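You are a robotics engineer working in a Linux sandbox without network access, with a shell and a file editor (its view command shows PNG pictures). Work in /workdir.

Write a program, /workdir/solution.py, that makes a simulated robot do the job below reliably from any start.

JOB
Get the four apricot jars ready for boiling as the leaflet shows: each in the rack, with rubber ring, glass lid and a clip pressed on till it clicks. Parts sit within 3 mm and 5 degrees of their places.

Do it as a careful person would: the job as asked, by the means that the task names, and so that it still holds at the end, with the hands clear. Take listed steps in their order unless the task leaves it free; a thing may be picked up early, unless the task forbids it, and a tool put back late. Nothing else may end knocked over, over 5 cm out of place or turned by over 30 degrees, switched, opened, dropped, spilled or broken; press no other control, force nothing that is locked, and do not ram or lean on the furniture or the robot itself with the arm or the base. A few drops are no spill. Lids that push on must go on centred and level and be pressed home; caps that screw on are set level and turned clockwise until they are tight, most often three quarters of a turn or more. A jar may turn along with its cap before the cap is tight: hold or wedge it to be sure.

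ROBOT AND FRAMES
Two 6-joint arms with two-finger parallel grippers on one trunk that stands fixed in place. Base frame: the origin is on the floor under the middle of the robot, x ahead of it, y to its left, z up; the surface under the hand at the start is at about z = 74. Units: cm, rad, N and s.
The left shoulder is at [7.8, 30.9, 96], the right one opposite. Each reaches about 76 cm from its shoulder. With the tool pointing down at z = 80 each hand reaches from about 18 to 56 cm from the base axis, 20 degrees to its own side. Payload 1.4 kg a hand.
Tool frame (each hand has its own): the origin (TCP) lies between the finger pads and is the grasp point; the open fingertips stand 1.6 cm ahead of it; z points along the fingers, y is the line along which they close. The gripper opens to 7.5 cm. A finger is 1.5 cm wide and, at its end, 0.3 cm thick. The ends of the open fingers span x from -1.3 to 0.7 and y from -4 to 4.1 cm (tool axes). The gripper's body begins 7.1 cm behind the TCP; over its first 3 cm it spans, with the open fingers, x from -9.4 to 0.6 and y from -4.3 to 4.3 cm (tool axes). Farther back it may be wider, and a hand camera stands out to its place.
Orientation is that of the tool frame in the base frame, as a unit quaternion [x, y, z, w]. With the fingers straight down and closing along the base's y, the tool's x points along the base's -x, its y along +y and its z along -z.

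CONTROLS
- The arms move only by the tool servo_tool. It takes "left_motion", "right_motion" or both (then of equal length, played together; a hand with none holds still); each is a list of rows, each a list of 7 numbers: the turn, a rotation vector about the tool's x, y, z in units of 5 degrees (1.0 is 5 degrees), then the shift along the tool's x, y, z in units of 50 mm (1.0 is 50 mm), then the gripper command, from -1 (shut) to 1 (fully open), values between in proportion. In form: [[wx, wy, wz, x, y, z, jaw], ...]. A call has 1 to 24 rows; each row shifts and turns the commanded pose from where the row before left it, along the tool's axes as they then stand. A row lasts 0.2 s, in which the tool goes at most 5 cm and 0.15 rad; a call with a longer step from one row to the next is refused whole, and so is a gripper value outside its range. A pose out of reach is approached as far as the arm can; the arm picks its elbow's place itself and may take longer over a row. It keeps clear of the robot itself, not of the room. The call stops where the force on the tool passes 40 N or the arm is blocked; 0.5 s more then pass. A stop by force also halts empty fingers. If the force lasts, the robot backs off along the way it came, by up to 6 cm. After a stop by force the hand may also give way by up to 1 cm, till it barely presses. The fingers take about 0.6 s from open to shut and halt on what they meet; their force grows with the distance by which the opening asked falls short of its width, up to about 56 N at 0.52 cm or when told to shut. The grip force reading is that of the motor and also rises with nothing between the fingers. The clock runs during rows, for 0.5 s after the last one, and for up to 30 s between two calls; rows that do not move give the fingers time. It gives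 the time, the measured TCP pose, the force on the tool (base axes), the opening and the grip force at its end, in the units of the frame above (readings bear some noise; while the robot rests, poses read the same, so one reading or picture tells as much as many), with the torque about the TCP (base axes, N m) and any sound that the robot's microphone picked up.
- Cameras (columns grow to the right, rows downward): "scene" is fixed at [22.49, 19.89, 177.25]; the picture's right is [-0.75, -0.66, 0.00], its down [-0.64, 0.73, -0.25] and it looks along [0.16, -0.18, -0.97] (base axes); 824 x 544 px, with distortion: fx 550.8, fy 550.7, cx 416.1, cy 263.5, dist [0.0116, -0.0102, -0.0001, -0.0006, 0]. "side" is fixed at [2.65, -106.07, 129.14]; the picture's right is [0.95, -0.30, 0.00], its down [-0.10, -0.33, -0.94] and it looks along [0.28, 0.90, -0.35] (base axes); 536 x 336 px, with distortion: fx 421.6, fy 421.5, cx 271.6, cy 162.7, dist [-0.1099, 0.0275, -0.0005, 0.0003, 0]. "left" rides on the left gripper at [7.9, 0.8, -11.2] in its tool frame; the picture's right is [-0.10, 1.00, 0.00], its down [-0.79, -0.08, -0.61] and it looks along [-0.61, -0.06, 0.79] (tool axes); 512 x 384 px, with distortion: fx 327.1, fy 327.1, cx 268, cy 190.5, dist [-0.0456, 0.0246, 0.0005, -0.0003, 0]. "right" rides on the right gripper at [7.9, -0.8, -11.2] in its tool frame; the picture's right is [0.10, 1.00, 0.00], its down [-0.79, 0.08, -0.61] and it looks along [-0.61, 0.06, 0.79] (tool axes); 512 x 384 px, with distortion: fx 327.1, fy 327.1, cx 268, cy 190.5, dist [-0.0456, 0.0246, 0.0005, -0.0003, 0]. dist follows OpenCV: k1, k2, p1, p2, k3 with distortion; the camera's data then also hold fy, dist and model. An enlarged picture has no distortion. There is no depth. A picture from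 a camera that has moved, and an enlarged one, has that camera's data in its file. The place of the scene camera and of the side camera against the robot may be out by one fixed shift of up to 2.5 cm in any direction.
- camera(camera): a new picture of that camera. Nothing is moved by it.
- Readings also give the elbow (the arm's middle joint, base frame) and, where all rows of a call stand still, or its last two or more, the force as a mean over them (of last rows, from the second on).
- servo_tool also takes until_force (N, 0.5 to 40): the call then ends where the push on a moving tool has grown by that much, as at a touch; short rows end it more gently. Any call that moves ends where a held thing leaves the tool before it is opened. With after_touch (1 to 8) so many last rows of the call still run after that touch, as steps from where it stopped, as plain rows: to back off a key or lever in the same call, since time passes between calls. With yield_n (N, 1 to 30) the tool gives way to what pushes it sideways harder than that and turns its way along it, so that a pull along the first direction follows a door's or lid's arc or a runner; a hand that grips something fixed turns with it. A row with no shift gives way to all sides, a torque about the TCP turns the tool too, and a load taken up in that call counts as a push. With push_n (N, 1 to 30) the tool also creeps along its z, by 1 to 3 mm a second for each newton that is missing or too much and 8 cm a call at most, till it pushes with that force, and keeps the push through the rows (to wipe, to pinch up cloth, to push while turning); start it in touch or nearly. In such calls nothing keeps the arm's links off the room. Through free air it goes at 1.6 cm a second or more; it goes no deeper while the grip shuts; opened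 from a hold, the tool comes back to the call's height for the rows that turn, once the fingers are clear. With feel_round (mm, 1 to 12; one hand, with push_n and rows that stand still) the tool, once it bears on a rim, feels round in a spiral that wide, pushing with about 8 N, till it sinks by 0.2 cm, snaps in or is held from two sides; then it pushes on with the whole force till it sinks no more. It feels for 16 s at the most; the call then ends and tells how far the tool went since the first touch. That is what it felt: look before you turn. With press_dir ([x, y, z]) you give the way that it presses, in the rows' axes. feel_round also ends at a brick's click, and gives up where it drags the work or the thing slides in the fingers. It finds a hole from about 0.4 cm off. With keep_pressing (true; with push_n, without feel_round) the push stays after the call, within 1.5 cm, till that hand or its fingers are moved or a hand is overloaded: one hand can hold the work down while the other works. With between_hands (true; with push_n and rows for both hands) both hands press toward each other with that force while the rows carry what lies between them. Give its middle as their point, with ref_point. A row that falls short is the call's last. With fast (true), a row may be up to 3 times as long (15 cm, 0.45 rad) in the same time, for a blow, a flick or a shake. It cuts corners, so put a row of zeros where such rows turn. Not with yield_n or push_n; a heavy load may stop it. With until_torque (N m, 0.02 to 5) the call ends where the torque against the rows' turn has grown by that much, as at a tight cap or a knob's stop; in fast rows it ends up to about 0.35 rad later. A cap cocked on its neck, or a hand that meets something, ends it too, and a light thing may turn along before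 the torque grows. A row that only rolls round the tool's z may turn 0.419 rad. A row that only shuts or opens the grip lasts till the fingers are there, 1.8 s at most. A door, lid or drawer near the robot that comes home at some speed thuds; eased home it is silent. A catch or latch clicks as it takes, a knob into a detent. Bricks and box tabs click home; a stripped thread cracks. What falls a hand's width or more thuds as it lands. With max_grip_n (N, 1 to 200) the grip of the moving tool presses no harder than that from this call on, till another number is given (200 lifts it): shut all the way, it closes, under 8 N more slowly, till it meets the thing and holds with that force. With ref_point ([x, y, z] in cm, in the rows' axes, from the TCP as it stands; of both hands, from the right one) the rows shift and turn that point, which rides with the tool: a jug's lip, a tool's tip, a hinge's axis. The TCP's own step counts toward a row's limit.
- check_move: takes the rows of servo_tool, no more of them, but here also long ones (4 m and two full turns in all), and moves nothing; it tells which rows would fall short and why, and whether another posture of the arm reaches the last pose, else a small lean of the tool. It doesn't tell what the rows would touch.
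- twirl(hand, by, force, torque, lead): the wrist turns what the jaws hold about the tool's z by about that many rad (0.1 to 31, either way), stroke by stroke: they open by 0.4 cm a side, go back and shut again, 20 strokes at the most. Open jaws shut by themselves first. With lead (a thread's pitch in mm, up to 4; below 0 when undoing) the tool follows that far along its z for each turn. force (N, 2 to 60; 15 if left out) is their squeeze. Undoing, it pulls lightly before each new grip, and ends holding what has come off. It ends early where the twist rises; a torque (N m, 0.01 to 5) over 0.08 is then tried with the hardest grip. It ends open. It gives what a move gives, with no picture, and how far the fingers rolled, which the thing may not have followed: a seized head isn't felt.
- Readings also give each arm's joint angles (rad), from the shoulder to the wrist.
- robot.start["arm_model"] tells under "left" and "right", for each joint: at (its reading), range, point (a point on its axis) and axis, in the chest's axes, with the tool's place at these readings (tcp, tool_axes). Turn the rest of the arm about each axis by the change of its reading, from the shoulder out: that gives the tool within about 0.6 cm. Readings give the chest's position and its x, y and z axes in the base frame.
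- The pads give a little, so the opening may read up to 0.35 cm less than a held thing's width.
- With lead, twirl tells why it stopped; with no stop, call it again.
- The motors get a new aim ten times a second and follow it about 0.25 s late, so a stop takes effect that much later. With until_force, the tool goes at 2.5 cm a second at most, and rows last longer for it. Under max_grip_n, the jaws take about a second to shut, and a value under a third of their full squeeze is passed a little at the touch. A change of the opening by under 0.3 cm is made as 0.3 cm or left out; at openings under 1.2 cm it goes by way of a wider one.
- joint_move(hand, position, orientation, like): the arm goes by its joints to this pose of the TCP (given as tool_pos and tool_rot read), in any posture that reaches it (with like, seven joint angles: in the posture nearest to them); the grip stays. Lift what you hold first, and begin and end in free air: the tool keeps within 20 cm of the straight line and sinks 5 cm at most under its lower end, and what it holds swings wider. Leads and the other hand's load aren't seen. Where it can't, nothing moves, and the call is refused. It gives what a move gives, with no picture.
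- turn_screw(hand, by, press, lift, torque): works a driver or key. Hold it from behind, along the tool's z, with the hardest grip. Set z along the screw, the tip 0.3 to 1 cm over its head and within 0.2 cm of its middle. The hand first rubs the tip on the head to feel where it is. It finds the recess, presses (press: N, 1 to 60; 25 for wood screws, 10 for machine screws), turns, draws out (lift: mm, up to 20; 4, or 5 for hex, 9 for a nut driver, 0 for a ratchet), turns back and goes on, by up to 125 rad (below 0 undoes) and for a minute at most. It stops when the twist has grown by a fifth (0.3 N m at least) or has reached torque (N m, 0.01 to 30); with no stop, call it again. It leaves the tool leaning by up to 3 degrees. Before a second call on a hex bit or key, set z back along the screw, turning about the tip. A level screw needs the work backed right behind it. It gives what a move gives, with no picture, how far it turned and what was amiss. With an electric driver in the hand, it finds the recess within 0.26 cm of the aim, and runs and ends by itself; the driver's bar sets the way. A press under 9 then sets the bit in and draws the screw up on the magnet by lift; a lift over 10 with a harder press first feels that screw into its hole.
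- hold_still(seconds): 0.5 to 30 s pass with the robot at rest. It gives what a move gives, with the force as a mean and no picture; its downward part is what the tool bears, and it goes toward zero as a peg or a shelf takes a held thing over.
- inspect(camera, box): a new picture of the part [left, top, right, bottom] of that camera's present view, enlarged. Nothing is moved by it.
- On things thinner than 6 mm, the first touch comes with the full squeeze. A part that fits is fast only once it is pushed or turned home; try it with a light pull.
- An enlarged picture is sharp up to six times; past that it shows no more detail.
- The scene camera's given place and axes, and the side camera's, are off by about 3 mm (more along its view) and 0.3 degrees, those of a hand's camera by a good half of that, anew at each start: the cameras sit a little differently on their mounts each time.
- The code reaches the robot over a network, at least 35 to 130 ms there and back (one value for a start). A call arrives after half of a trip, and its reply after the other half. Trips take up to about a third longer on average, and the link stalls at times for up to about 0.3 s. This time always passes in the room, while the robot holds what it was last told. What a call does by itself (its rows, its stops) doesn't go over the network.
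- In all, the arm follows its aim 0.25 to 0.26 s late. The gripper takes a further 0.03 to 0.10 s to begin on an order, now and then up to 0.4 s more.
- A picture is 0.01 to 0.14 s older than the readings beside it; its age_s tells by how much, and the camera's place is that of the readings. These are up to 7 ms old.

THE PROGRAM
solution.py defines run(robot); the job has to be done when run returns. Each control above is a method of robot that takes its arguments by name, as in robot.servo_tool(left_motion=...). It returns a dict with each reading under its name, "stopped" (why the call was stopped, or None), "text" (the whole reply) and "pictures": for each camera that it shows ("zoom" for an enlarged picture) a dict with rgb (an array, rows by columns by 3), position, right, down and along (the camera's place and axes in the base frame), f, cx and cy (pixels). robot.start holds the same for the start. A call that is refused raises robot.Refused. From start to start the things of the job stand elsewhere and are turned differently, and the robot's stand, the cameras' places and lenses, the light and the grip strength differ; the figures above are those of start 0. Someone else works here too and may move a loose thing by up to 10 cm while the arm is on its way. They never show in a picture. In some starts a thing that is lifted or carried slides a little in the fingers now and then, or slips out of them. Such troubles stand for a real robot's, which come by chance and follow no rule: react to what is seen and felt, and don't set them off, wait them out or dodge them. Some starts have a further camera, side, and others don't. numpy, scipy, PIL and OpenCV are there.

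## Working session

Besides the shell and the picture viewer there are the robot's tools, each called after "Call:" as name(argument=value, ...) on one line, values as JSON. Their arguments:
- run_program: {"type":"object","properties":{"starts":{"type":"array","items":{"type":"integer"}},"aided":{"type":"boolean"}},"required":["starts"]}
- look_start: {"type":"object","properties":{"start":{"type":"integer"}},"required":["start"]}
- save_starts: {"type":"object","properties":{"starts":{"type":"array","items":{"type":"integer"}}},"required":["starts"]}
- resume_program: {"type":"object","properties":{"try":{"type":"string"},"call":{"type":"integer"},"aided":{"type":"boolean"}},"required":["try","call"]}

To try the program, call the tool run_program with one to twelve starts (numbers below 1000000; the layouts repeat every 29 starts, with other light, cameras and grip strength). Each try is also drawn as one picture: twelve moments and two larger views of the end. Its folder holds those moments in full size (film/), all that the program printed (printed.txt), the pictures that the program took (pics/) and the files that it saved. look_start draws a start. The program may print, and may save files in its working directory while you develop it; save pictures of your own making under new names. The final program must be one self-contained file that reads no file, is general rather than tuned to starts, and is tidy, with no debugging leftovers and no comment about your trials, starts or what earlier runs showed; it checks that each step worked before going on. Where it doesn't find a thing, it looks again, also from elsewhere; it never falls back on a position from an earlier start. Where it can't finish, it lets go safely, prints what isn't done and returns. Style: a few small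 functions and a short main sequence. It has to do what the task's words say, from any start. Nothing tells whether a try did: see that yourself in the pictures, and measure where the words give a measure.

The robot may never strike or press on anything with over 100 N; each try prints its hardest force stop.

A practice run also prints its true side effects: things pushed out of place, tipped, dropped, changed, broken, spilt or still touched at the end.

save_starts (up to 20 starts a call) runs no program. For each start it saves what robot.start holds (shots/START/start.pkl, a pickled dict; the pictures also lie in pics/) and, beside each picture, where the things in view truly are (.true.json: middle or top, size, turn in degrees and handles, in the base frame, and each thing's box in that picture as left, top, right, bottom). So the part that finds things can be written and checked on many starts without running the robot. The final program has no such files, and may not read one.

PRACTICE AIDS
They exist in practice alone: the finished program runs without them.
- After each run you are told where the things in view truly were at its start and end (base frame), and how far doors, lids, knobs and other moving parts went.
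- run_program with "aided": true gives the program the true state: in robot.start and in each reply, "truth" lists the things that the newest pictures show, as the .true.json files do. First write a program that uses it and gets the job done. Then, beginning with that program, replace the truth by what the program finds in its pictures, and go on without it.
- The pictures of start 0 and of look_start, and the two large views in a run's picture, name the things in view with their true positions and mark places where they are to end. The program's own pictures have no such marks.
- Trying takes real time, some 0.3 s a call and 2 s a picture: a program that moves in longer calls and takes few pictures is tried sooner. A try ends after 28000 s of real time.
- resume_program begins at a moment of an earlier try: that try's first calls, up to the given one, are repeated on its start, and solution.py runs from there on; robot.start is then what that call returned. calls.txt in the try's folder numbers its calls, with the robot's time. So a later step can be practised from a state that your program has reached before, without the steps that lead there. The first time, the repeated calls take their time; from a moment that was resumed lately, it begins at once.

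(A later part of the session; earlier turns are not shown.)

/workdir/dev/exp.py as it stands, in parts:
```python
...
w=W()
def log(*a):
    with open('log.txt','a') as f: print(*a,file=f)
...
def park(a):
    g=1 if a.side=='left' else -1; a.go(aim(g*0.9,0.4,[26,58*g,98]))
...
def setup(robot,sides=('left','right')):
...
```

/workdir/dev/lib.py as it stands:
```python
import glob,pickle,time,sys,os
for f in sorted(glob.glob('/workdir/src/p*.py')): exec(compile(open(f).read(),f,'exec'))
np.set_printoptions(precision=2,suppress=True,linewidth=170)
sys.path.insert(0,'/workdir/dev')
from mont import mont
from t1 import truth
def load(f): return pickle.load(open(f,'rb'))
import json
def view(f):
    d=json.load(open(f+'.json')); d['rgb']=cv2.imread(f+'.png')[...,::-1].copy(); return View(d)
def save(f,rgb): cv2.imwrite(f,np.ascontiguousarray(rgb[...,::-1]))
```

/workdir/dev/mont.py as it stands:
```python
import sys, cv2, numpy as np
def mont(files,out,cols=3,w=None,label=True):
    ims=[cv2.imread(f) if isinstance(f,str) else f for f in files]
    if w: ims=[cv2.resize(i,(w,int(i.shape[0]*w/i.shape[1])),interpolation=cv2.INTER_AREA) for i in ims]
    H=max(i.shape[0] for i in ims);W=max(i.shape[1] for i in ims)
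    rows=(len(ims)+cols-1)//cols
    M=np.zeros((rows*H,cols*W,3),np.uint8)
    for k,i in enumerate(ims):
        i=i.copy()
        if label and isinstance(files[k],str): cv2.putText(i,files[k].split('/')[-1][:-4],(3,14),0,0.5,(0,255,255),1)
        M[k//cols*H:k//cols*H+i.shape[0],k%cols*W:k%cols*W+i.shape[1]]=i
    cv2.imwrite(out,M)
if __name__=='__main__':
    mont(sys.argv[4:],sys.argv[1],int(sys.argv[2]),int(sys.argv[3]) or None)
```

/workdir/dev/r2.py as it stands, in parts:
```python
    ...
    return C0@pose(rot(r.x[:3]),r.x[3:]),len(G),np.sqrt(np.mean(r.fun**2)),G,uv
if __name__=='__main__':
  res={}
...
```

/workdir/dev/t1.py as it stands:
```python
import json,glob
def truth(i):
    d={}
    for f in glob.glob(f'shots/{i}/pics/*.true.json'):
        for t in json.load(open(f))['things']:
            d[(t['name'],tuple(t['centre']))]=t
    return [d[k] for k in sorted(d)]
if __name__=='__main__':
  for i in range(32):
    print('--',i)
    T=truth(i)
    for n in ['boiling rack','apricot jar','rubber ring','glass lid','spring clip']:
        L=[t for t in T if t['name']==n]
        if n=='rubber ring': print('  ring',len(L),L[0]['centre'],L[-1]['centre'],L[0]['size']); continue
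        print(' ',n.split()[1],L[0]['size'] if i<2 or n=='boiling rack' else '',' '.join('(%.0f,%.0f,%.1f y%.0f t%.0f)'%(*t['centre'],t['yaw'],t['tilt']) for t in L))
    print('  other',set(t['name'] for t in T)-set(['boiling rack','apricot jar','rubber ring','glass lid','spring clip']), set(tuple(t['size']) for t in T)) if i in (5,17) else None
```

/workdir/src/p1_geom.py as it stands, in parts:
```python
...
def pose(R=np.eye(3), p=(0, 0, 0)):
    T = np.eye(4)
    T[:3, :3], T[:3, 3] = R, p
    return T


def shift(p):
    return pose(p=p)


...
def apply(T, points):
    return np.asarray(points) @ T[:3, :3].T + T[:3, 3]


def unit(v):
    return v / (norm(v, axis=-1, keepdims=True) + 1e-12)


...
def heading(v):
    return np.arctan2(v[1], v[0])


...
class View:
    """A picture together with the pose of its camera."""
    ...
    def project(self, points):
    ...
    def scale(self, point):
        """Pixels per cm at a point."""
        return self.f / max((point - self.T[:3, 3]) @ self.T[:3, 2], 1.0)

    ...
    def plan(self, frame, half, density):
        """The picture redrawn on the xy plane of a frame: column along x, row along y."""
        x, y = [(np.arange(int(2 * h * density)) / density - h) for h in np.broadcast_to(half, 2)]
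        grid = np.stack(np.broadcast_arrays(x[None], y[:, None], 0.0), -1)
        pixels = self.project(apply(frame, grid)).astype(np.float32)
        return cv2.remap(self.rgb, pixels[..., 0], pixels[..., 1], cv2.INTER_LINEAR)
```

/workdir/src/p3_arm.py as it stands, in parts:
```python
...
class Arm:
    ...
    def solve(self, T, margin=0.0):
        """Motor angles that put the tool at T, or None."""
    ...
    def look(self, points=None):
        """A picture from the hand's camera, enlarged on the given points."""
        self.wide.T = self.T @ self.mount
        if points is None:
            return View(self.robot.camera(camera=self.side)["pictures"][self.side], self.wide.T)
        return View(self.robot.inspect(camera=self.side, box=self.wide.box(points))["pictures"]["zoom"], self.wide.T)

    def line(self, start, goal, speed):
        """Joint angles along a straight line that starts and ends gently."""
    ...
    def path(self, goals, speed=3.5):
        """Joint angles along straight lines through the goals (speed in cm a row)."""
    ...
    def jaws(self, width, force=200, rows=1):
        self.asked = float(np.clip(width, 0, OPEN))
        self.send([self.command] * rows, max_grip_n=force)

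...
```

View /workdir/tmp/m.png

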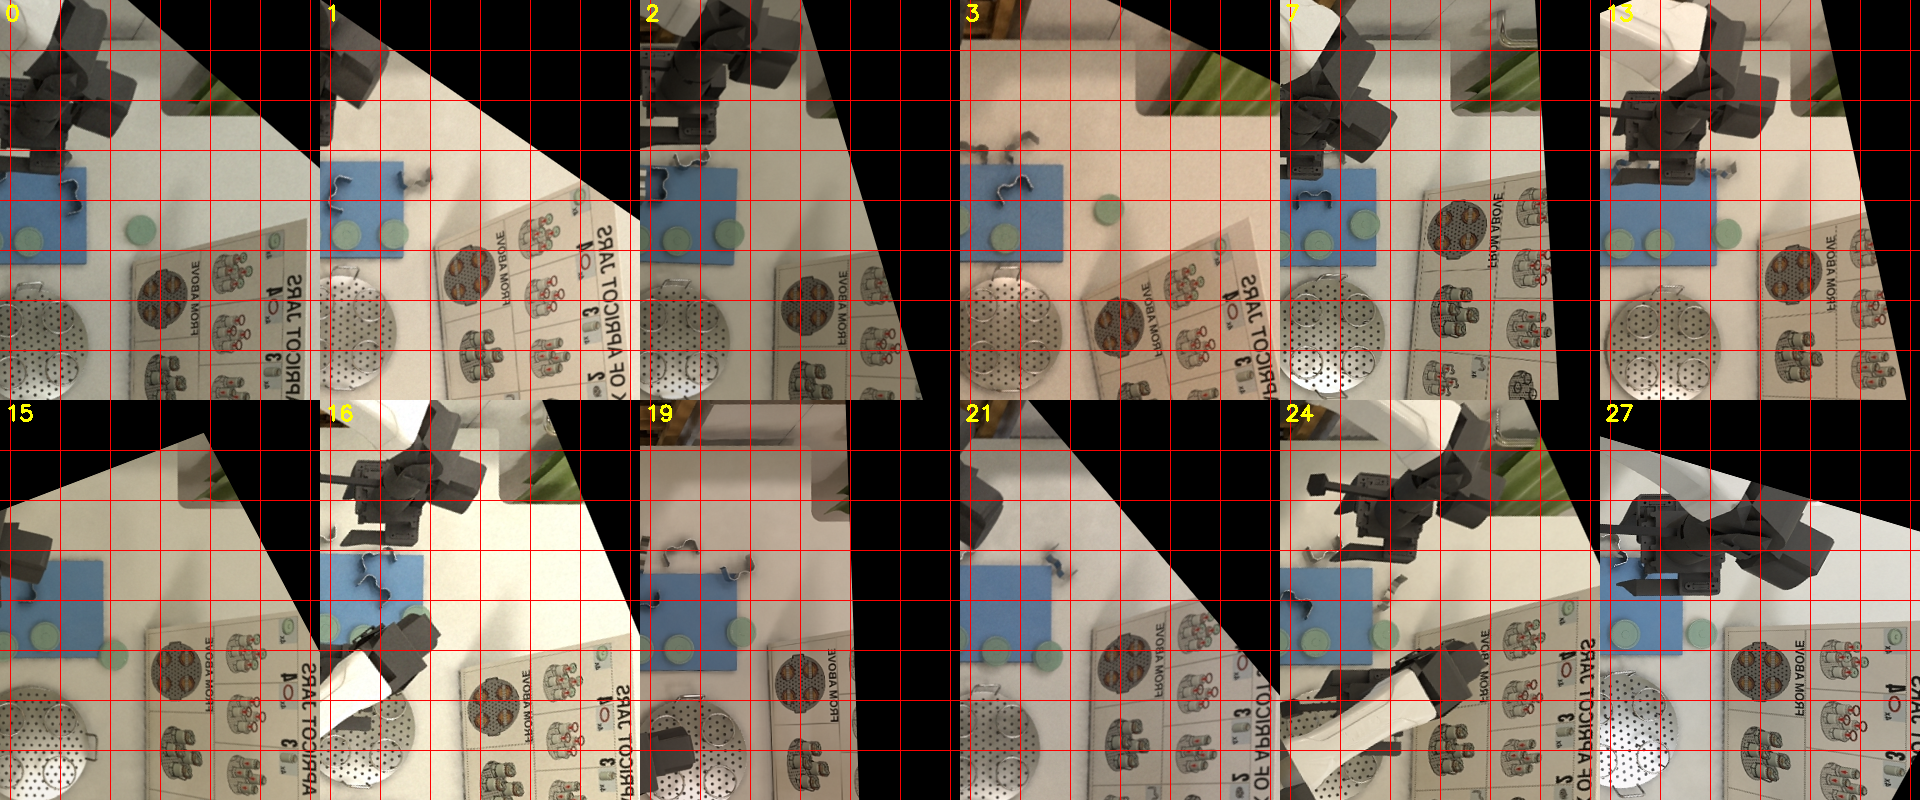

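```bash
cd /workdir; cat > dev/l2.py <<'EOF'
from lib import *
s=load(f'/workdir/shots/5/start.pkl'); ims=[]
for side in ('left','right'):
    v=View(s['pictures'][side]); T=pose(Rotation.from_quat(s[side+'_tool_rot']).as_matrix(),s[side+'_tool_pos'])
    F=T@pose(np.array([Y,-Z,-X]).T,(0.65,0,-2))
    P=np.ascontiguousarray(v.plan(F,(8,5),45)[...,::-1]); P=cv2.convertScaleAbs(P,alpha=1.8)
    for k in range(-8,9): cv2.line(P,(360+k*45,0),(360+k*45,450),(0,0,255) if k else (0,255,0),1)
    for k in range(-5,6): cv2.line(P,(0,225+k*45),(720,225+k*45),(0,0,255) if k!=-2 else (0,255,0),1)
    ims.append(P)
mont(ims,'/workdir/tmp/m.png',2)
print(s.keys())
EOF
python dev/l2.py
```

```text
dict_keys(['stopped', 'text', 't', 'left_tool_pos', 'left_tool_rot', 'left_contact_force', 'left_ft_torque', 'left_width', 'left_grasp_force', 'left_joint angles', 'left_elbow', 'right_tool_pos', 'right_tool_rot', 'right_contact_force', 'right_ft_torque', 'right_width', 'right_grasp_force', 'right_joint angles', 'right_elbow', 'chest position', 'chest axes', 'pictures', 'arm_model'])
```

View /workdir/tmp/m.png

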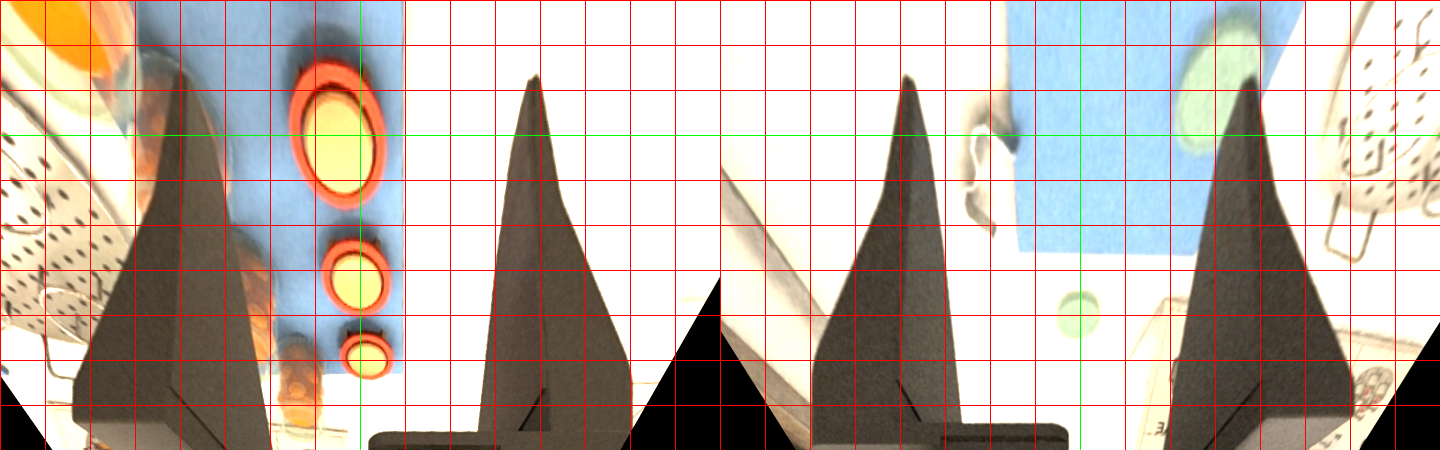

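```bash
cd /workdir; cat > src/p4_room.py <<'EOF'


# ---------------------------------------------------------------- the things and the room they leave

def circle(radius, z, count=48):
    angles = np.arange(count) * 2 * np.pi / count
    return np.c_[radius * np.cos(angles), radius * np.sin(angles), np.full(count, z)]


def polyline(corners, step):
    """Points along a line through the corners, and its direction at each."""
    points, tangents = [], []
    for a, b in zip(corners, corners[1:]):
        count = max(1, round(norm(b - a) / step))
        points += [a + (b - a) * (k + 0.5) / count for k in range(count)]
        tangents += [unit(b - a)] * count
    return np.array(points), np.array(tangents)


# A jar's origin is at its foot, a ring's and a lid's in the middle, a clip's where it bears on the lid.
# A clip's x runs from leg to leg and its y across the strip.
RIM, JAR_TOP, RING_HOLE, PEG, STRIP = 2.9, 8.4, 2.35, 2.07, 0.8
CLIP = np.array([(0.62, 0, 0), (1.44, 0, 0.76), (2.47, 0, 0.76), (3.19, 0, 0.16), (3.19, 0, -1.82), (3.05, 0, -2.13), (3.33, 0, -2.5)])
CLIP = np.r_[CLIP[::-1] * [-1, 1, 1], CLIP]
SHAPE = {
    "jar": np.concatenate([circle(RIM, z, 20) for z in np.linspace(0, 7.5, 7)] + [circle(r, JAR_TOP, 16) for r in (1.2, 2.3)]),
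    "ring": np.r_[circle(RIM, 0.15, 24), circle(RIM, -0.15, 24)],
    "lid": np.r_[circle(RIM, 0.6, 24), circle(RIM, -0.6, 24), circle(1.5, 0.6, 12)],
    "clip": np.concatenate([polyline(CLIP + Y * y, 0.6)[0] for y in (-STRIP, STRIP)]),
}
SEAT = {"jar": 0.0, "ring": 7.65, "lid": 8.4, "clip": 9.1}
RACK_SHAPE = np.concatenate([circle(3.4, 3.0, 20) + holder for holder in HOLDERS] + [
    polyline(np.array([(x, -3, 4.0), (x, 3, 4.0)]), 0.7)[0] for x in (-11.8, 11.8)])
TRUNK = np.array([(15.5, y, z) for y in np.arange(-45, 45, 1.5) for z in (84, 86, 88, 90)])
# Boxes (low and high corner) round the hand, mirrored in y; those of the fingers count from their inner faces.
FINGER_BOXES = np.array([[(-1.2, 0, 0), (0.7, 0.5, 1.57)], [(-2.6, 0, -1.5), (0.8, 0.8, 0)],
                         [(-4.3, 0, -3.5), (0.8, 1.6, -1.5)], [(-7, 0, -7), (0.8, 2.3, -3.5)]])
BODY_BOXES = np.array([[(-9.4, 0, -10), (0.8, 4.8, -7)], [(-8, 0, -14), (-0.8, 3.6, -10)],
                       [(-13, 0, -26), (3, 8, -14)], [(0, 0, -13), (9.6, 2.3, -9.6)]])
CUBE = np.array(list(itertools.product((-1, 1), repeat=3)))


class Thing:
    def __init__(self, kind, T, score=0.0):
        self.kind, self.T, self.score = kind, T, score

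    @property
    def points(self):
        return apply(self.T, SHAPE[self.kind])

    @property
    def middle(self):
        return self.points.mean(0)

    @property
    def tilt(self):
        return np.arccos(np.clip(self.T[2, 2], -1, 1))


def clearance(T, opening, obstacles):
    """Least distance from the fingers and from the rest of the hand at T to the obstacle points."""
    near = (obstacles - T[:3, 3]) @ T[:3, :3]
    near = near[norm(near - [-2, 0, -10], axis=1) < 24]
    near[:, 1] = np.abs(near[:, 1])
    boxes = np.r_[FINGER_BOXES + Y * opening / 2, BODY_BOXES]
    outside = np.maximum(boxes[:, :1] - near, near - boxes[:, 1:])
    gaps = (norm(np.maximum(outside, 0), axis=2) + np.minimum(outside.max(2), 0)).min(1, initial=9)
    up = T[2, :3]
    lowest = T[2, 3] + np.minimum(BODY_BOXES[:, 0] * up, BODY_BOXES[:, 1] * up)[:, [0, 2]].sum(1) - BODY_BOXES[:, 1, 1] * abs(up[1])
    return gaps[:4].min(), min(gaps[4:].min(), lowest.min() - MAT)
EOF
cat > dev/c1.py <<'EOF'
from exp import *
def things_true(robot):
    out={}
    v=w.fixed['scene']
    for c in [(45,38),(45,-18),(45,8)]:
        r=robot.inspect(camera='scene',box=v.box(np.r_[c,75]+CUBE*[22,14,1]))
        for t in r['truth']: out[(t['name'],tuple(t['centre']))]=dict(t,p=np.array(t['centre'])+w.off)
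    return list(out.values())
def run(robot):
    setup(robot); robot=w.robot; D={'rack':w.rack,'wide':w.fixed['scene'],'off':w.off,'tiles':[],'hand':[]}
    wide=w.fixed['scene']; tt=things_true(robot); D['truth']=tt
    def sv(r):
        v=View(r['pictures']['zoom']); v.T=wide.T@inv(wide.given)@v.given; return v
    D['whole']=sv(robot.inspect(camera='scene',box=wide.box(np.array([52,10,75])+CUBE*[34,48,1])))
    for t in tt:
        if 'rack' in t['name']: continue
        D['tiles'].append((t,sv(robot.inspect(camera='scene',box=wide.box(t['p']+CUBE*[7,7,1])))))
    obst=[TRUNK,apply(w.rack,RACK_SHAPE),np.array([(w.rack[0,3]+13+0.4*z,w.rack[1,3]+y,74+z) for y in range(-22,26,2) for z in range(0,30,2)])]
    for t in tt:
        if 'jar' in t['name']: obst.append(SHAPE['jar']+t['p']-Z*4.2)
    obst=np.concatenate(obst)
    for side in ('left','right'):
        a=w.arms[side]
        for t in sorted(tt,key=lambda t:t['p'][0]):
            k=t['name'].split()[-1]
            if k=='rack' or (k in('jar','ring'))!=(side=='left'): continue
            p=t['p']+Z*(8.5 if k=='jar' else 5.5); h=heading(p-a.base); best=None
            for dy in (0,-0.5,0.5,-1,1):
                for lean in np.arange(0.1,1.0,0.1):
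                    T=aim(h+dy,lean,p)
                    if a.solve(T,0.08) is None or a.solve(shift(Z*4)@T) is None: continue
                    c=min(clearance(T,7.5,obst)); val=min(c,2.5)-lean-abs(dy)*0.3
                    if c>1 and (best is None or val>best[0]): best=(val,T)
            if best is None: log('no pose',k,p); continue
            T=best[1]
            try:
                up=[shift(Z*(90-P[2,3]))@P for P in (a.T,T) if P[2,3]<89 and k!='lid' and k!='clip']
                a.go(*[u for u in up if a.solve(u) is not None],T)
            except Trouble as e: log(e); continue
            D['hand'].append((t,side,a.T,a.width,a.look(t['p']+CUBE*[4.5,4.5,4.5 if k=='jar' else 1.5])))
        a.go(shift(Z*4)@a.T); park(a)
        D[side]=[]
        for wd in (7.5,1.5):
            a.jaws(wd,rows=4); D[side].append((a.T,a.width,a.mount,a.look(apply(a.T,CUBE*[1,wd/2+1,1.5]))))
    def strip(v): v.picture={k:x for k,x in v.picture.items() if k!='rgb'}
    pickle.dump(D,open('data.pkl','wb'))
EOF
cat > solution.py <<'EOF'
import sys; sys.path.insert(0,'/workdir/dev')
from c1 import run
EOF
sed -i '/^CUBE=/d' dev/exp.py; df -h /workdir | tail -1; du -sh runs
```

```text
/dev/vda        252G  2.2G   79G   3% /
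575M	runs
```

Call:
run_program(starts=[0,1,2,3,7,8,13,16,19,21,24,27], aided=true)

```text
start 0: the program ran to its end; ended at 148 s after 94 calls; force stops 0; side effects: none; picture: runs/025_start0/film.png
truly, at the start (base frame, cm): boiling rack middle [45.1, 9.7, 76.4], turned -94.0 degrees; apricot jar middle [28.8, 28.7, 79.0], turned -90.0 degrees; rubber ring middle [28.7, 38.5, 75.9], turned -90.0 degrees; glass lid middle [25.5, -6.9, 75.1], turned -57.0 degrees; apricot jar middle [36.6, 28.7, 79.0], turned -90.0 degrees; rubber ring middle [36.5, 38.5, 75.9], turned -90.0 degrees; glass lid middle [36.6, -10.5, 75.4], turned -90.0 degrees; apricot jar middle [44.6, 30.6, 79.0], turned 167.0 degrees; rubber ring middle [44.3, 38.5, 75.9], turned -90.0 degrees; glass lid middle [44.4, -10.5, 75.4], turned -90.0 degrees; apricot jar middle [60.2, 29.8, 76.8], turned -85.0 degrees; rubber ring middle [52.1, 38.5, 75.9], turned -90.0 degrees; glass lid middle [66.7, -13.1, 74.6], turned -11.0 degrees; spring clip middle [49.9, -28.2, 75.4], turned 46.0 degrees; spring clip middle [37.4, -24.8, 75.6], turned 56.0 degrees; spring clip middle [29.2, -21.0, 75.6], turned -46.0 degrees
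truly, at the end (base frame, cm): boiling rack middle [45.1, 9.7, 76.4], turned -94.0 degrees; apricot jar middle [28.8, 28.7, 79.0], turned -90.0 degrees; rubber ring middle [28.7, 38.5, 75.9], turned -90.0 degrees; glass lid middle [25.5, -6.9, 75.1], turned -57.0 degrees; apricot jar middle [36.6, 28.7, 79.0], turned -90.0 degrees; rubber ring middle [36.5, 38.5, 75.9], turned -90.0 degrees; glass lid middle [36.6, -10.5, 75.4], turned -90.0 degrees; apricot jar middle [44.6, 30.6, 79.0], turned 167.0 degrees; rubber ring middle [44.3, 38.5, 75.9], turned -90.0 degrees; glass lid middle [44.4, -10.5, 75.4], turned -90.0 degrees; apricot jar middle [60.2, 29.8, 76.8], turned -85.0 degrees; rubber ring middle [52.1, 38.5, 75.9], turned -90.0 degrees; glass lid middle [66.7, -13.1, 74.6], turned -11.0 degrees; spring clip middle [49.9, -28.2, 75.4], turned 46.0 degrees; spring clip middle [37.4, -24.8, 75.6], turned 56.0 degrees; spring clip middle [29.2, -21.0, 75.6], turned -46.0 degrees

start 1: the program ran to its end; ended at 121 s after 88 calls; force stops 0; side effects: none; picture: runs/025_start1/film.png
truly, at the start (base frame, cm): boiling rack middle [48.2, 18.2, 76.4], turned -88.0 degrees; apricot jar middle [28.0, 39.1, 78.7], turned 109.0 degrees; rubber ring middle [33.8, 48.5, 75.9], turned -90.0 degrees; glass lid middle [31.2, 4.0, 75.1], turned 92.0 degrees; apricot jar middle [41.6, 38.7, 79.0], turned -90.0 degrees; rubber ring middle [41.6, 48.5, 75.9], turned -90.0 degrees; glass lid middle [41.5, -0.6, 75.4], turned -90.0 degrees; apricot jar middle [49.4, 38.7, 79.0], turned -90.0 degrees; rubber ring middle [49.4, 48.5, 75.9], turned -90.0 degrees; glass lid middle [49.3, -0.6, 75.4], turned -90.0 degrees; apricot jar middle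 [57.2, 38.7, 79.0], turned -90.0 degrees; rubber ring middle [57.2, 48.5, 75.9], turned -90.0 degrees; glass lid middle [58.6, -0.8, 75.4], turned -84.0 degrees; spring clip middle [38.7, -9.9, 75.6], turned -18.0 degrees; spring clip middle [40.9, -16.5, 75.3], turned 19.0 degrees; spring clip middle [63.0, -12.0, 75.3], turned 167.0 degrees
truly, at the end (base frame, cm): boiling rack middle [48.2, 18.2, 76.4], turned -88.0 degrees; apricot jar middle [28.0, 39.1, 78.7], turned 109.0 degrees; rubber ring middle [33.8, 48.5, 75.9], turned -90.0 degrees; glass lid middle [31.2, 4.0, 75.1], turned 92.0 degrees; apricot jar middle [41.6, 38.7, 79.0], turned -90.0 degrees; rubber ring middle [41.6, 48.5, 75.9], turned -90.0 degrees; glass lid middle [41.5, -0.6, 75.4], turned -90.0 degrees; apricot jar middle [49.4, 38.7, 79.0], turned -90.0 degrees; rubber ring middle [49.4, 48.5, 75.9], turned -90.0 degrees; glass lid middle [49.3, -0.6, 75.4], turned -90.0 degrees; apricot jar middle [57.2, 38.7, 79.0], turned -90.0 degrees; rubber ring middle [57.2, 48.5, 75.9], turned -90.0 degrees; glass lid middle [58.6, -0.8, 75.4], turned -84.0 degrees; spring clip middle [38.7, -9.9, 75.6], turned -18.0 degrees; spring clip middle [40.9, -16.5, 75.3], turned 19.0 degrees; spring clip middle [63.0, -12.0, 75.3], turned 167.0 degrees

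start 2: the program ran to its end; ended at 156 s after 97 calls; force stops 0; side effects: none; picture: runs/025_start2/film.png
truly, at the start (base frame, cm): boiling rack middle [44.4, 8.3, 76.4], turned -89.0 degrees; apricot jar middle [28.4, 30.4, 79.0], turned -171.0 degrees; rubber ring middle [29.0, 38.3, 75.9], turned -90.0 degrees; glass lid middle [26.0, -14.1, 75.4], turned -160.0 degrees; apricot jar middle [36.8, 28.5, 79.0], turned -90.0 degrees; rubber ring middle [36.8, 38.3, 75.9], turned -90.0 degrees; glass lid middle [37.2, -11.6, 75.4], turned -88.0 degrees; apricot jar middle [44.6, 28.6, 79.0], turned -90.0 degrees; rubber ring middle [44.6, 38.4, 75.9], turned -90.0 degrees; glass lid middle [45.0, -11.3, 75.4], turned -88.0 degrees; apricot jar middle [58.7, 30.1, 78.6], turned 9.0 degrees; rubber ring middle [52.4, 38.4, 75.9], turned -90.0 degrees; glass lid middle [55.1, -12.7, 75.4], turned -170.0 degrees; spring clip middle [30.9, -27.8, 75.4], turned 69.0 degrees; spring clip middle [37.6, -21.9, 76.4], turned -88.0 degrees; spring clip middle [48.1, -27.5, 75.3], turned 164.0 degrees
truly, at the end (base frame, cm): boiling rack middle [44.4, 8.3, 76.4], turned -89.0 degrees; apricot jar middle [28.4, 30.4, 79.0], turned -171.0 degrees; rubber ring middle [29.0, 38.3, 75.9], turned -90.0 degrees; glass lid middle [26.0, -14.1, 75.4], turned -160.0 degrees; apricot jar middle [36.8, 28.5, 79.0], turned -90.0 degrees; rubber ring middle [36.8, 38.3, 75.9], turned -90.0 degrees; glass lid middle [37.2, -11.6, 75.4], turned -88.0 degrees; apricot jar middle [44.6, 28.6, 79.0], turned -90.0 degrees; rubber ring middle [44.6, 38.4, 75.9], turned -90.0 degrees; glass lid middle [45.0, -11.3, 75.4], turned -88.0 degrees; apricot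 jar middle [58.7, 30.1, 78.6], turned 9.0 degrees; rubber ring middle [52.4, 38.4, 75.9], turned -90.0 degrees; glass lid middle [55.1, -12.7, 75.4], turned -170.0 degrees; spring clip middle [30.9, -27.8, 75.4], turned 69.0 degrees; spring clip middle [37.6, -21.9, 76.4], turned -88.0 degrees; spring clip middle [48.1, -27.5, 75.3], turned 164.0 degrees

start 3: the program ran to its end; ended at 118 s after 82 calls; force stops 0; side effects: none; picture: runs/025_start3/film.png
truly, at the start (base frame, cm): boiling rack middle [54.9, 2.4, 76.4], turned -90.0 degrees; apricot jar middle [38.8, 23.7, 79.0], turned -90.0 degrees; rubber ring middle [38.8, 33.5, 75.9], turned -90.0 degrees; glass lid middle [35.4, -13.3, 75.2], turned 155.0 degrees; apricot jar middle [46.6, 23.7, 79.0], turned -90.0 degrees; rubber ring middle [46.6, 33.5, 75.9], turned -90.0 degrees; glass lid middle [45.3, -19.4, 75.4], turned -2.0 degrees; apricot jar middle [54.4, 23.7, 79.0], turned -90.0 degrees; rubber ring middle [54.4, 33.5, 75.9], turned -90.0 degrees; glass lid middle [54.8, -15.9, 75.4], turned -90.0 degrees; apricot jar middle [62.2, 23.7, 79.0], turned -90.0 degrees; rubber ring middle [62.2, 33.5, 75.9], turned -90.0 degrees; glass lid middle [75.4, -22.1, 74.6], turned 175.0 degrees; spring clip middle [48.3, -32.9, 75.2], turned 10.0 degrees; spring clip middle [56.4, -25.3, 75.6], turned -28.0 degrees; spring clip middle [37.2, -35.8, 74.8], turned 8.0 degrees
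truly, at the end (base frame, cm): boiling rack middle [54.9, 2.4, 76.4], turned -90.0 degrees; apricot jar middle [38.8, 23.7, 79.0], turned -90.0 degrees; rubber ring middle [38.8, 33.5, 75.9], turned -90.0 degrees; glass lid middle [35.4, -13.3, 75.2], turned 155.0 degrees; apricot jar middle [46.6, 23.7, 79.0], turned -90.0 degrees; rubber ring middle [46.6, 33.5, 75.9], turned -90.0 degrees; glass lid middle [45.3, -19.4, 75.4], turned -2.0 degrees; apricot jar middle [54.4, 23.7, 79.0], turned -90.0 degrees; rubber ring middle [54.4, 33.5, 75.9], turned -90.0 degrees; glass lid middle [54.8, -15.9, 75.4], turned -90.0 degrees; apricot jar middle [62.2, 23.7, 79.0], turned -90.0 degrees; rubber ring middle [62.2, 33.5, 75.9], turned -90.0 degrees; glass lid middle [75.4, -22.1, 74.6], turned 175.0 degrees; spring clip middle [48.3, -32.9, 75.2], turned 10.0 degrees; spring clip middle [56.4, -25.3, 75.6], turned -28.0 degrees; spring clip middle [37.2, -35.8, 74.8], turned 8.0 degrees

start 7: the program ran to its end; ended at 123 s after 86 calls; force stops 0; side effects: none; picture: runs/025_start7/film.png
truly, at the start (base frame, cm): boiling rack middle [51.4, 17.1, 76.4], turned -90.0 degrees; apricot jar middle [33.8, 38.7, 79.0], turned -90.0 degrees; rubber ring middle [33.8, 48.5, 75.9], turned -90.0 degrees; glass lid middle [33.8, -0.5, 75.4], turned -90.0 degrees; apricot jar middle [41.6, 38.7, 79.0], turned -90.0 degrees; rubber ring middle [41.6, 48.5, 75.9], turned -90.0 degrees; glass lid middle [41.6, -0.5, 75.4], turned -90.0 degrees; apricot jar middle [49.4, 38.7, 79.0], turned -90.0 degrees; rubber ring middle [49.4, 48.5, 75.9], turned -90.0 degrees; glass lid middle [49.4, -0.5, 75.4], turned -90.0 degrees; apricot jar middle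 [62.7, 40.1, 78.7], turned -15.0 degrees; rubber ring middle [57.2, 48.5, 75.9], turned -90.0 degrees; glass lid middle [58.3, -4.4, 75.4], turned 5.0 degrees; spring clip middle [40.2, -27.8, 74.8], turned -8.0 degrees; spring clip middle [48.5, -9.1, 75.6], turned -2.0 degrees; spring clip middle [35.6, -20.3, 74.8], turned -70.0 degrees
truly, at the end (base frame, cm): boiling rack middle [51.4, 17.1, 76.4], turned -90.0 degrees; apricot jar middle [33.8, 38.7, 79.0], turned -90.0 degrees; rubber ring middle [33.8, 48.5, 75.9], turned -90.0 degrees; glass lid middle [33.8, -0.5, 75.4], turned -90.0 degrees; apricot jar middle [41.6, 38.7, 79.0], turned -90.0 degrees; rubber ring middle [41.6, 48.5, 75.9], turned -90.0 degrees; glass lid middle [41.6, -0.5, 75.4], turned -90.0 degrees; apricot jar middle [49.4, 38.7, 79.0], turned -90.0 degrees; rubber ring middle [49.4, 48.5, 75.9], turned -90.0 degrees; glass lid middle [49.4, -0.5, 75.4], turned -90.0 degrees; apricot jar middle [62.7, 40.1, 78.7], turned -15.0 degrees; rubber ring middle [57.2, 48.5, 75.9], turned -90.0 degrees; glass lid middle [58.3, -4.4, 75.4], turned 5.0 degrees; spring clip middle [40.2, -27.8, 74.8], turned -8.0 degrees; spring clip middle [48.5, -9.1, 75.6], turned -2.0 degrees; spring clip middle [35.6, -20.3, 74.8], turned -70.0 degrees

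start 8: the program ran to its end; ended at 125 s after 86 calls; force stops 0; side effects: none; picture: runs/025_start8/film.png
truly, at the start (base frame, cm): boiling rack middle [51.8, 12.5, 76.4], turned -90.0 degrees; apricot jar middle [32.8, 34.9, 79.0], turned -94.0 degrees; rubber ring middle [33.5, 44.6, 75.9], turned -94.0 degrees; glass lid middle [30.8, -2.7, 75.3], turned -156.0 degrees; apricot jar middle [40.6, 34.3, 79.0], turned -94.0 degrees; rubber ring middle [41.3, 44.1, 75.9], turned -94.0 degrees; glass lid middle [40.4, -6.3, 75.4], turned -89.0 degrees; apricot jar middle [48.4, 33.8, 79.0], turned -94.0 degrees; rubber ring middle [49.1, 43.5, 75.9], turned -94.0 degrees; glass lid middle [48.2, -6.2, 75.4], turned -89.0 degrees; apricot jar middle [65.9, 40.2, 78.2], turned 178.0 degrees; rubber ring middle [56.9, 43.0, 75.9], turned -94.0 degrees; glass lid middle [66.6, -12.1, 74.6], turned 104.0 degrees; spring clip middle [36.8, -13.7, 75.6], turned 121.0 degrees; spring clip middle [40.8, -21.9, 75.5], turned -118.0 degrees; spring clip middle [44.4, -14.1, 75.6], turned 150.0 degrees
truly, at the end (base frame, cm): boiling rack middle [51.8, 12.5, 76.4], turned -90.0 degrees; apricot jar middle [32.8, 34.9, 79.0], turned -94.0 degrees; rubber ring middle [33.5, 44.6, 75.9], turned -94.0 degrees; glass lid middle [30.8, -2.7, 75.3], turned -156.0 degrees; apricot jar middle [40.6, 34.3, 79.0], turned -94.0 degrees; rubber ring middle [41.3, 44.1, 75.9], turned -94.0 degrees; glass lid middle [40.4, -6.3, 75.4], turned -89.0 degrees; apricot jar middle [48.4, 33.8, 79.0], turned -94.0 degrees; rubber ring middle [49.1, 43.5, 75.9], turned -94.0 degrees; glass lid middle [48.2, -6.2, 75.4], turned -89.0 degrees; apricot jar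 middle [65.9, 40.2, 78.2], turned 178.0 degrees; rubber ring middle [56.9, 43.0, 75.9], turned -94.0 degrees; glass lid middle [66.6, -12.1, 74.6], turned 104.0 degrees; spring clip middle [36.8, -13.7, 75.6], turned 121.0 degrees; spring clip middle [40.8, -21.9, 75.5], turned -118.0 degrees; spring clip middle [44.4, -14.1, 75.6], turned 150.0 degrees

start 13: the program ran to its end; ended at 135 s after 87 calls; force stops 0; side effects: none; picture: runs/025_start13/film.png
truly, at the start (base frame, cm): boiling rack middle [50.5, 4.8, 76.4], turned 91.0 degrees; apricot jar middle [31.4, 23.7, 79.0], turned 105.0 degrees; rubber ring middle [33.8, 33.5, 75.9], turned -90.0 degrees; glass lid middle [33.8, -15.5, 75.4], turned -90.0 degrees; apricot jar middle [41.6, 23.7, 79.0], turned -90.0 degrees; rubber ring middle [41.6, 33.5, 75.9], turned -90.0 degrees; glass lid middle [41.6, -15.5, 75.4], turned -90.0 degrees; apricot jar middle [49.4, 23.7, 79.0], turned -90.0 degrees; rubber ring middle [49.4, 33.5, 75.9], turned -90.0 degrees; glass lid middle [49.4, -15.5, 75.4], turned -90.0 degrees; apricot jar middle [63.5, 24.1, 78.6], turned -107.0 degrees; rubber ring middle [57.2, 33.5, 75.9], turned -90.0 degrees; glass lid middle [62.8, -17.5, 75.1], turned 114.0 degrees; spring clip middle [28.1, -26.7, 75.6], turned -83.0 degrees; spring clip middle [33.8, -36.0, 74.8], turned -28.0 degrees; spring clip middle [43.9, -30.7, 75.6], turned -19.0 degrees
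truly, at the end (base frame, cm): boiling rack middle [50.5, 4.8, 76.4], turned 91.0 degrees; apricot jar middle [31.4, 23.7, 79.0], turned 105.0 degrees; rubber ring middle [33.8, 33.5, 75.9], turned -90.0 degrees; glass lid middle [33.8, -15.5, 75.4], turned -90.0 degrees; apricot jar middle [41.6, 23.7, 79.0], turned -90.0 degrees; rubber ring middle [41.6, 33.5, 75.9], turned -90.0 degrees; glass lid middle [41.6, -15.5, 75.4], turned -90.0 degrees; apricot jar middle [49.4, 23.7, 79.0], turned -90.0 degrees; rubber ring middle [49.4, 33.5, 75.9], turned -90.0 degrees; glass lid middle [49.4, -15.5, 75.4], turned -90.0 degrees; apricot jar middle [63.5, 24.1, 78.6], turned -107.0 degrees; rubber ring middle [57.2, 33.5, 75.9], turned -90.0 degrees; glass lid middle [62.8, -17.5, 75.1], turned 114.0 degrees; spring clip middle [28.1, -26.7, 75.6], turned -83.0 degrees; spring clip middle [33.8, -36.0, 74.8], turned -28.0 degrees; spring clip middle [43.9, -30.7, 75.6], turned -19.0 degrees

start 16: the program ran to its end; ended at 138 s after 91 calls; force stops 0; side effects: none; picture: runs/025_start16/film.png
truly, at the start (base frame, cm): boiling rack middle [43.1, 13.8, 76.4], turned -86.0 degrees; apricot jar middle [28.8, 33.7, 79.0], turned -90.0 degrees; rubber ring middle [28.8, 43.5, 75.9], turned -90.0 degrees; glass lid middle [28.5, -5.8, 75.4], turned -89.0 degrees; apricot jar middle [36.6, 33.7, 79.0], turned -90.0 degrees; rubber ring middle [36.6, 43.5, 75.9], turned -90.0 degrees; glass lid middle [36.3, -5.7, 75.4], turned -89.0 degrees; apricot jar middle [44.4, 33.7, 79.0], turned -90.0 degrees; rubber ring middle [44.4, 43.5, 75.9], turned -90.0 degrees; glass lid middle [43.9, -3.5, 75.4], turned -177.0 degrees; apricot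 jar middle [52.2, 33.7, 79.0], turned -90.0 degrees; rubber ring middle [52.2, 43.5, 75.9], turned -90.0 degrees; glass lid middle [54.1, -7.5, 75.4], turned -104.0 degrees; spring clip middle [35.2, -24.6, 74.8], turned -179.0 degrees; spring clip middle [45.9, -13.1, 75.6], turned 43.0 degrees; spring clip middle [32.0, -13.4, 75.6], turned 86.0 degrees
truly, at the end (base frame, cm): boiling rack middle [43.1, 13.8, 76.4], turned -86.0 degrees; apricot jar middle [28.8, 33.7, 79.0], turned -90.0 degrees; rubber ring middle [28.8, 43.5, 75.9], turned -90.0 degrees; glass lid middle [28.5, -5.8, 75.4], turned -89.0 degrees; apricot jar middle [36.6, 33.7, 79.0], turned -90.0 degrees; rubber ring middle [36.6, 43.5, 75.9], turned -90.0 degrees; glass lid middle [36.3, -5.7, 75.4], turned -89.0 degrees; apricot jar middle [44.4, 33.7, 79.0], turned -90.0 degrees; rubber ring middle [44.4, 43.5, 75.9], turned -90.0 degrees; glass lid middle [43.9, -3.5, 75.4], turned -177.0 degrees; apricot jar middle [52.2, 33.7, 79.0], turned -90.0 degrees; rubber ring middle [52.2, 43.5, 75.9], turned -90.0 degrees; glass lid middle [54.1, -7.5, 75.4], turned -104.0 degrees; spring clip middle [35.2, -24.6, 74.8], turned -179.0 degrees; spring clip middle [45.9, -13.1, 75.6], turned 43.0 degrees; spring clip middle [32.0, -13.4, 75.6], turned 86.0 degrees

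start 19: the program ran to its end; ended at 111 s after 80 calls; force stops 0; side effects: none; picture: runs/025_start19/film.png
truly, at the start (base frame, cm): boiling rack middle [56.6, 25.3, 76.4], turned -92.0 degrees; apricot jar middle [37.2, 45.4, 79.0], turned -114.0 degrees; rubber ring middle [38.8, 53.5, 75.9], turned -90.0 degrees; glass lid middle [37.0, 7.7, 75.3], turned 65.0 degrees; apricot jar middle [46.6, 43.7, 79.0], turned -90.0 degrees; rubber ring middle [46.6, 53.5, 75.9], turned -90.0 degrees; glass lid middle [46.6, 4.5, 75.4], turned -90.0 degrees; apricot jar middle [54.4, 43.7, 79.0], turned -90.0 degrees; rubber ring middle [54.4, 53.5, 75.9], turned -90.0 degrees; glass lid middle [54.4, 4.5, 75.4], turned -90.0 degrees; apricot jar middle [65.6, 46.3, 79.0], turned -91.0 degrees; rubber ring middle [62.2, 53.5, 75.9], turned -90.0 degrees; glass lid middle [66.7, 1.1, 75.2], turned -90.0 degrees; spring clip middle [55.0, -14.6, 74.8], turned -22.0 degrees; spring clip middle [47.3, -13.7, 75.7], turned 101.0 degrees; spring clip middle [47.4, -5.0, 75.6], turned 176.0 degrees
truly, at the end (base frame, cm): boiling rack middle [56.6, 25.3, 76.4], turned -92.0 degrees; apricot jar middle [37.2, 45.4, 79.0], turned -114.0 degrees; rubber ring middle [38.8, 53.5, 75.9], turned -90.0 degrees; glass lid middle [37.0, 7.7, 75.3], turned 65.0 degrees; apricot jar middle [46.6, 43.7, 79.0], turned -90.0 degrees; rubber ring middle [46.6, 53.5, 75.9], turned -90.0 degrees; glass lid middle [46.6, 4.5, 75.4], turned -90.0 degrees; apricot jar middle [54.0, 43.2, 79.0], turned -76.0 degrees; rubber ring middle [54.4, 53.5, 75.9], turned -90.0 degrees; glass lid middle [54.4, 4.5, 75.4], turned -90.0 degrees; apricot jar middle [70.4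, 54.2, 76.8], turned 100.0 degrees; rubber ring middle [62.2, 53.5, 75.9], turned -90.0 degrees; glass lid middle [66.7, 1.1, 75.2], turned -90.0 degrees; spring clip middle [55.0, -14.6, 74.8], turned -22.0 degrees; spring clip middle [47.3, -13.7, 75.7], turned 101.0 degrees; spring clip middle [47.4, -5.0, 75.6], turned 176.0 degrees

start 21: the program ran to its end; ended at 115 s after 81 calls; force stops 0; side effects: none; picture: runs/025_start21/film.png
truly, at the start (base frame, cm): boiling rack middle [52.7, 20.6, 76.4], turned -90.0 degrees; apricot jar middle [36.5, 39.9, 79.0], turned 113.0 degrees; rubber ring middle [38.8, 48.5, 75.9], turned -90.0 degrees; glass lid middle [37.3, -1.5, 75.4], turned -117.0 degrees; apricot jar middle [46.9, 40.4, 79.0], turned -98.0 degrees; rubber ring middle [46.6, 48.5, 75.9], turned -90.0 degrees; glass lid middle [46.6, -0.5, 75.4], turned -90.0 degrees; apricot jar middle [54.4, 38.7, 79.0], turned -90.0 degrees; rubber ring middle [54.4, 48.5, 75.9], turned -90.0 degrees; glass lid middle [54.9, 1.7, 75.4], turned -14.0 degrees; apricot jar middle [70.6, 46.1, 78.2], turned 76.0 degrees; rubber ring middle [62.2, 48.5, 75.9], turned -90.0 degrees; glass lid middle [65.2, 2.6, 75.2], turned 5.0 degrees; spring clip middle [36.9, -14.6, 75.6], turned -81.0 degrees; spring clip middle [45.0, -8.9, 75.6], turned -104.0 degrees; spring clip middle [67.5, -15.9, 75.2], turned -125.0 degrees
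truly, at the end (base frame, cm): boiling rack middle [52.7, 20.6, 76.4], turned -90.0 degrees; apricot jar middle [36.5, 39.9, 79.0], turned 113.0 degrees; rubber ring middle [38.8, 48.5, 75.9], turned -90.0 degrees; glass lid middle [37.3, -1.5, 75.4], turned -117.0 degrees; apricot jar middle [46.9, 40.4, 79.0], turned -98.0 degrees; rubber ring middle [46.6, 48.5, 75.9], turned -90.0 degrees; glass lid middle [46.6, -0.5, 75.4], turned -90.0 degrees; apricot jar middle [54.4, 38.7, 79.0], turned -90.0 degrees; rubber ring middle [54.4, 48.5, 75.9], turned -90.0 degrees; glass lid middle [54.9, 1.7, 75.4], turned -14.0 degrees; apricot jar middle [70.6, 46.1, 78.2], turned 76.0 degrees; rubber ring middle [62.2, 48.5, 75.9], turned -90.0 degrees; glass lid middle [65.2, 2.6, 75.2], turned 5.0 degrees; spring clip middle [36.9, -14.6, 75.6], turned -81.0 degrees; spring clip middle [45.0, -8.9, 75.6], turned -104.0 degrees; spring clip middle [67.5, -15.9, 75.2], turned -125.0 degrees

start 24: the program ran to its end; ended at 136 s after 92 calls; force stops 0; side effects: none; picture: runs/025_start24/film.png
truly, at the start (base frame, cm): boiling rack middle [41.9, 14.5, 76.4], turned 173.0 degrees; apricot jar middle [23.8, 33.7, 79.0], turned -90.0 degrees; rubber ring middle [23.8, 43.5, 75.9], turned -90.0 degrees; glass lid middle [23.7, -3.5, 75.4], turned 82.0 degrees; apricot jar middle [31.6, 33.7, 79.0], turned -90.0 degrees; rubber ring middle [31.6, 43.5, 75.9], turned -90.0 degrees; glass lid middle [31.6, -5.5, 75.4], turned -90.0 degrees; apricot jar middle [39.4, 33.7, 79.0], turned -90.0 degrees; rubber ring middle [39.4, 43.5, 75.9], turned -90.0 degrees; glass lid middle [39.4, -5.5, 75.4], turned -90.0 degrees; apricot jar middle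 [47.2, 33.7, 79.0], turned -90.0 degrees; rubber ring middle [47.2, 43.5, 75.9], turned -90.0 degrees; glass lid middle [53.2, -7.1, 75.1], turned 114.0 degrees; spring clip middle [41.6, -24.1, 74.8], turned 158.0 degrees; spring clip middle [35.4, -13.0, 75.6], turned 26.0 degrees; spring clip middle [28.1, -24.4, 74.8], turned -139.0 degrees
truly, at the end (base frame, cm): boiling rack middle [41.9, 14.5, 76.4], turned 173.0 degrees; apricot jar middle [23.8, 33.7, 79.0], turned -90.0 degrees; rubber ring middle [23.8, 43.5, 75.9], turned -90.0 degrees; glass lid middle [23.7, -3.5, 75.4], turned 82.0 degrees; apricot jar middle [31.6, 33.7, 79.0], turned -90.0 degrees; rubber ring middle [31.6, 43.5, 75.9], turned -90.0 degrees; glass lid middle [31.6, -5.5, 75.4], turned -90.0 degrees; apricot jar middle [39.4, 33.7, 79.0], turned -90.0 degrees; rubber ring middle [39.4, 43.5, 75.9], turned -90.0 degrees; glass lid middle [39.4, -5.5, 75.4], turned -90.0 degrees; apricot jar middle [47.2, 33.7, 79.0], turned -90.0 degrees; rubber ring middle [47.2, 43.5, 75.9], turned -90.0 degrees; glass lid middle [53.2, -7.1, 75.1], turned 114.0 degrees; spring clip middle [41.6, -24.1, 74.8], turned 158.0 degrees; spring clip middle [35.4, -13.0, 75.6], turned 26.0 degrees; spring clip middle [28.1, -24.4, 74.8], turned -139.0 degrees

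start 27: the program ran to its end; ended at 133 s after 90 calls; force stops 0; side effects: none; picture: runs/025_start27/film.png
truly, at the start (base frame, cm): boiling rack middle [39.0, 13.3, 76.4], turned -95.0 degrees; apricot jar middle [23.8, 33.7, 79.0], turned -90.0 degrees; rubber ring middle [23.8, 43.5, 75.9], turned -90.0 degrees; glass lid middle [20.9, -0.8, 75.1], turned -47.0 degrees; apricot jar middle [31.6, 33.7, 79.0], turned -90.0 degrees; rubber ring middle [31.6, 43.5, 75.9], turned -90.0 degrees; glass lid middle [31.6, -5.5, 75.4], turned -90.0 degrees; apricot jar middle [39.4, 33.7, 79.0], turned -90.0 degrees; rubber ring middle [39.4, 43.5, 75.9], turned -90.0 degrees; glass lid middle [39.4, -5.5, 75.4], turned -90.0 degrees; apricot jar middle [47.2, 33.7, 79.0], turned -90.0 degrees; rubber ring middle [47.2, 43.5, 75.9], turned -90.0 degrees; glass lid middle [54.7, -5.7, 74.6], turned -171.0 degrees; spring clip middle [44.2, -17.7, 75.6], turned -101.0 degrees; spring clip middle [32.2, -20.1, 75.6], turned 99.0 degrees; spring clip middle [37.3, -21.7, 75.4], turned 71.0 degrees
truly, at the end (base frame, cm): boiling rack middle [39.0, 13.3, 76.4], turned -95.0 degrees; apricot jar middle [23.8, 33.7, 79.0], turned -90.0 degrees; rubber ring middle [23.8, 43.5, 75.9], turned -90.0 degrees; glass lid middle [20.9, -0.8, 75.1], turned -47.0 degrees; apricot jar middle [31.6, 33.7, 79.0], turned -90.0 degrees; rubber ring middle [31.6, 43.5, 75.9], turned -90.0 degrees; glass lid middle [31.6, -5.5, 75.4], turned -90.0 degrees; apricot jar middle [39.4, 33.7, 79.0], turned -90.0 degrees; rubber ring middle [39.4, 43.5, 75.9], turned -90.0 degrees; glass lid middle [39.4, -5.5, 75.4], turned -90.0 degrees; apricot jar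 middle [47.2, 33.7, 79.0], turned -90.0 degrees; rubber ring middle [47.2, 43.5, 75.9], turned -90.0 degrees; glass lid middle [54.7, -5.7, 74.6], turned -171.0 degrees; spring clip middle [44.2, -17.7, 75.6], turned -101.0 degrees; spring clip middle [32.2, -20.1, 75.6], turned 99.0 degrees; spring clip middle [37.3, -21.7, 75.4], turned 71.0 degrees
```

```bash
cd /workdir; cat runs/025_start*/log.txt | grep -v "^left\|^right\|^rack" | sort | uniq -c | sort -rn | head -20; cat > dev/d1.py <<'EOF'
from lib import *
STARTS=[0,1,2,3,7,8,13,16,19,21,24,27]
def data(i): return load(f'/workdir/runs/025_start{i}/data.pkl')
def kind(t): return t['name'].split()[-1]
def bgr(v): return np.ascontiguousarray(v.rgb[...,::-1])
def lab(im,s): cv2.putText(im,s,(4,22),0,0.7,(0,255,255),2); return im
if __name__=='__main__':
    k,src,n=sys.argv[1],sys.argv[2],int(sys.argv[3]); ims=[]
    for i in STARTS:
        D=data(i)
        for e in D[src]:
            if kind(e[0])==k:
                im=bgr(e[-1])
                if src=='tiles':
                    c=e[-1].project(e[0]['p']).astype(int); r=int(5*e[-1].scale(e[0]['p'])); im=cv2.resize(cv2.getRectSubPix(im,(2*r,2*r),tuple(map(float,c))),(300,300))
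                ims.append(lab(im,'%d t%d z%.1f'%(i,e[0]['tilt'],e[0]['p'][2])))
    print(len(ims),e[-1].rgb.shape,e[-1].scale(e[0]['p']))
    mont(ims[::n],'/workdir/tmp/m.png',int(sys.argv[4]),int(sys.argv[5]))
EOF
python dev/d1.py clip tiles 1 10 190
```

```text
     12 skip right 0
      9 skip right 2
      9 skip right 1
      6 skip left 0
      5 skip right 5
      5 skip right 4
      1 skip right 3
      1 skip left 2
      1 skip left 1
      1 no pose ring [22.42 42.14 81.4 ]
      1 no pose lid [67.42  2.56 80.7 ]
      1 no pose lid [64.65  3.91 80.7 ]
      1 no pose lid [53.32 -7.06 80.1 ]
      1 no pose lid [19.52 -2.16 80.6 ]
      1 no pose lid [ 76.05 -21.39  80.1 ]
      1 no pose lid [ 65.02 -12.04  80.1 ]
      1 no pose jar [70.05 47.41 86.7 ]
      1 no pose jar [58.52 30.86 85.3 ]
36 (543, 824, 3) 27.792448354816603
```

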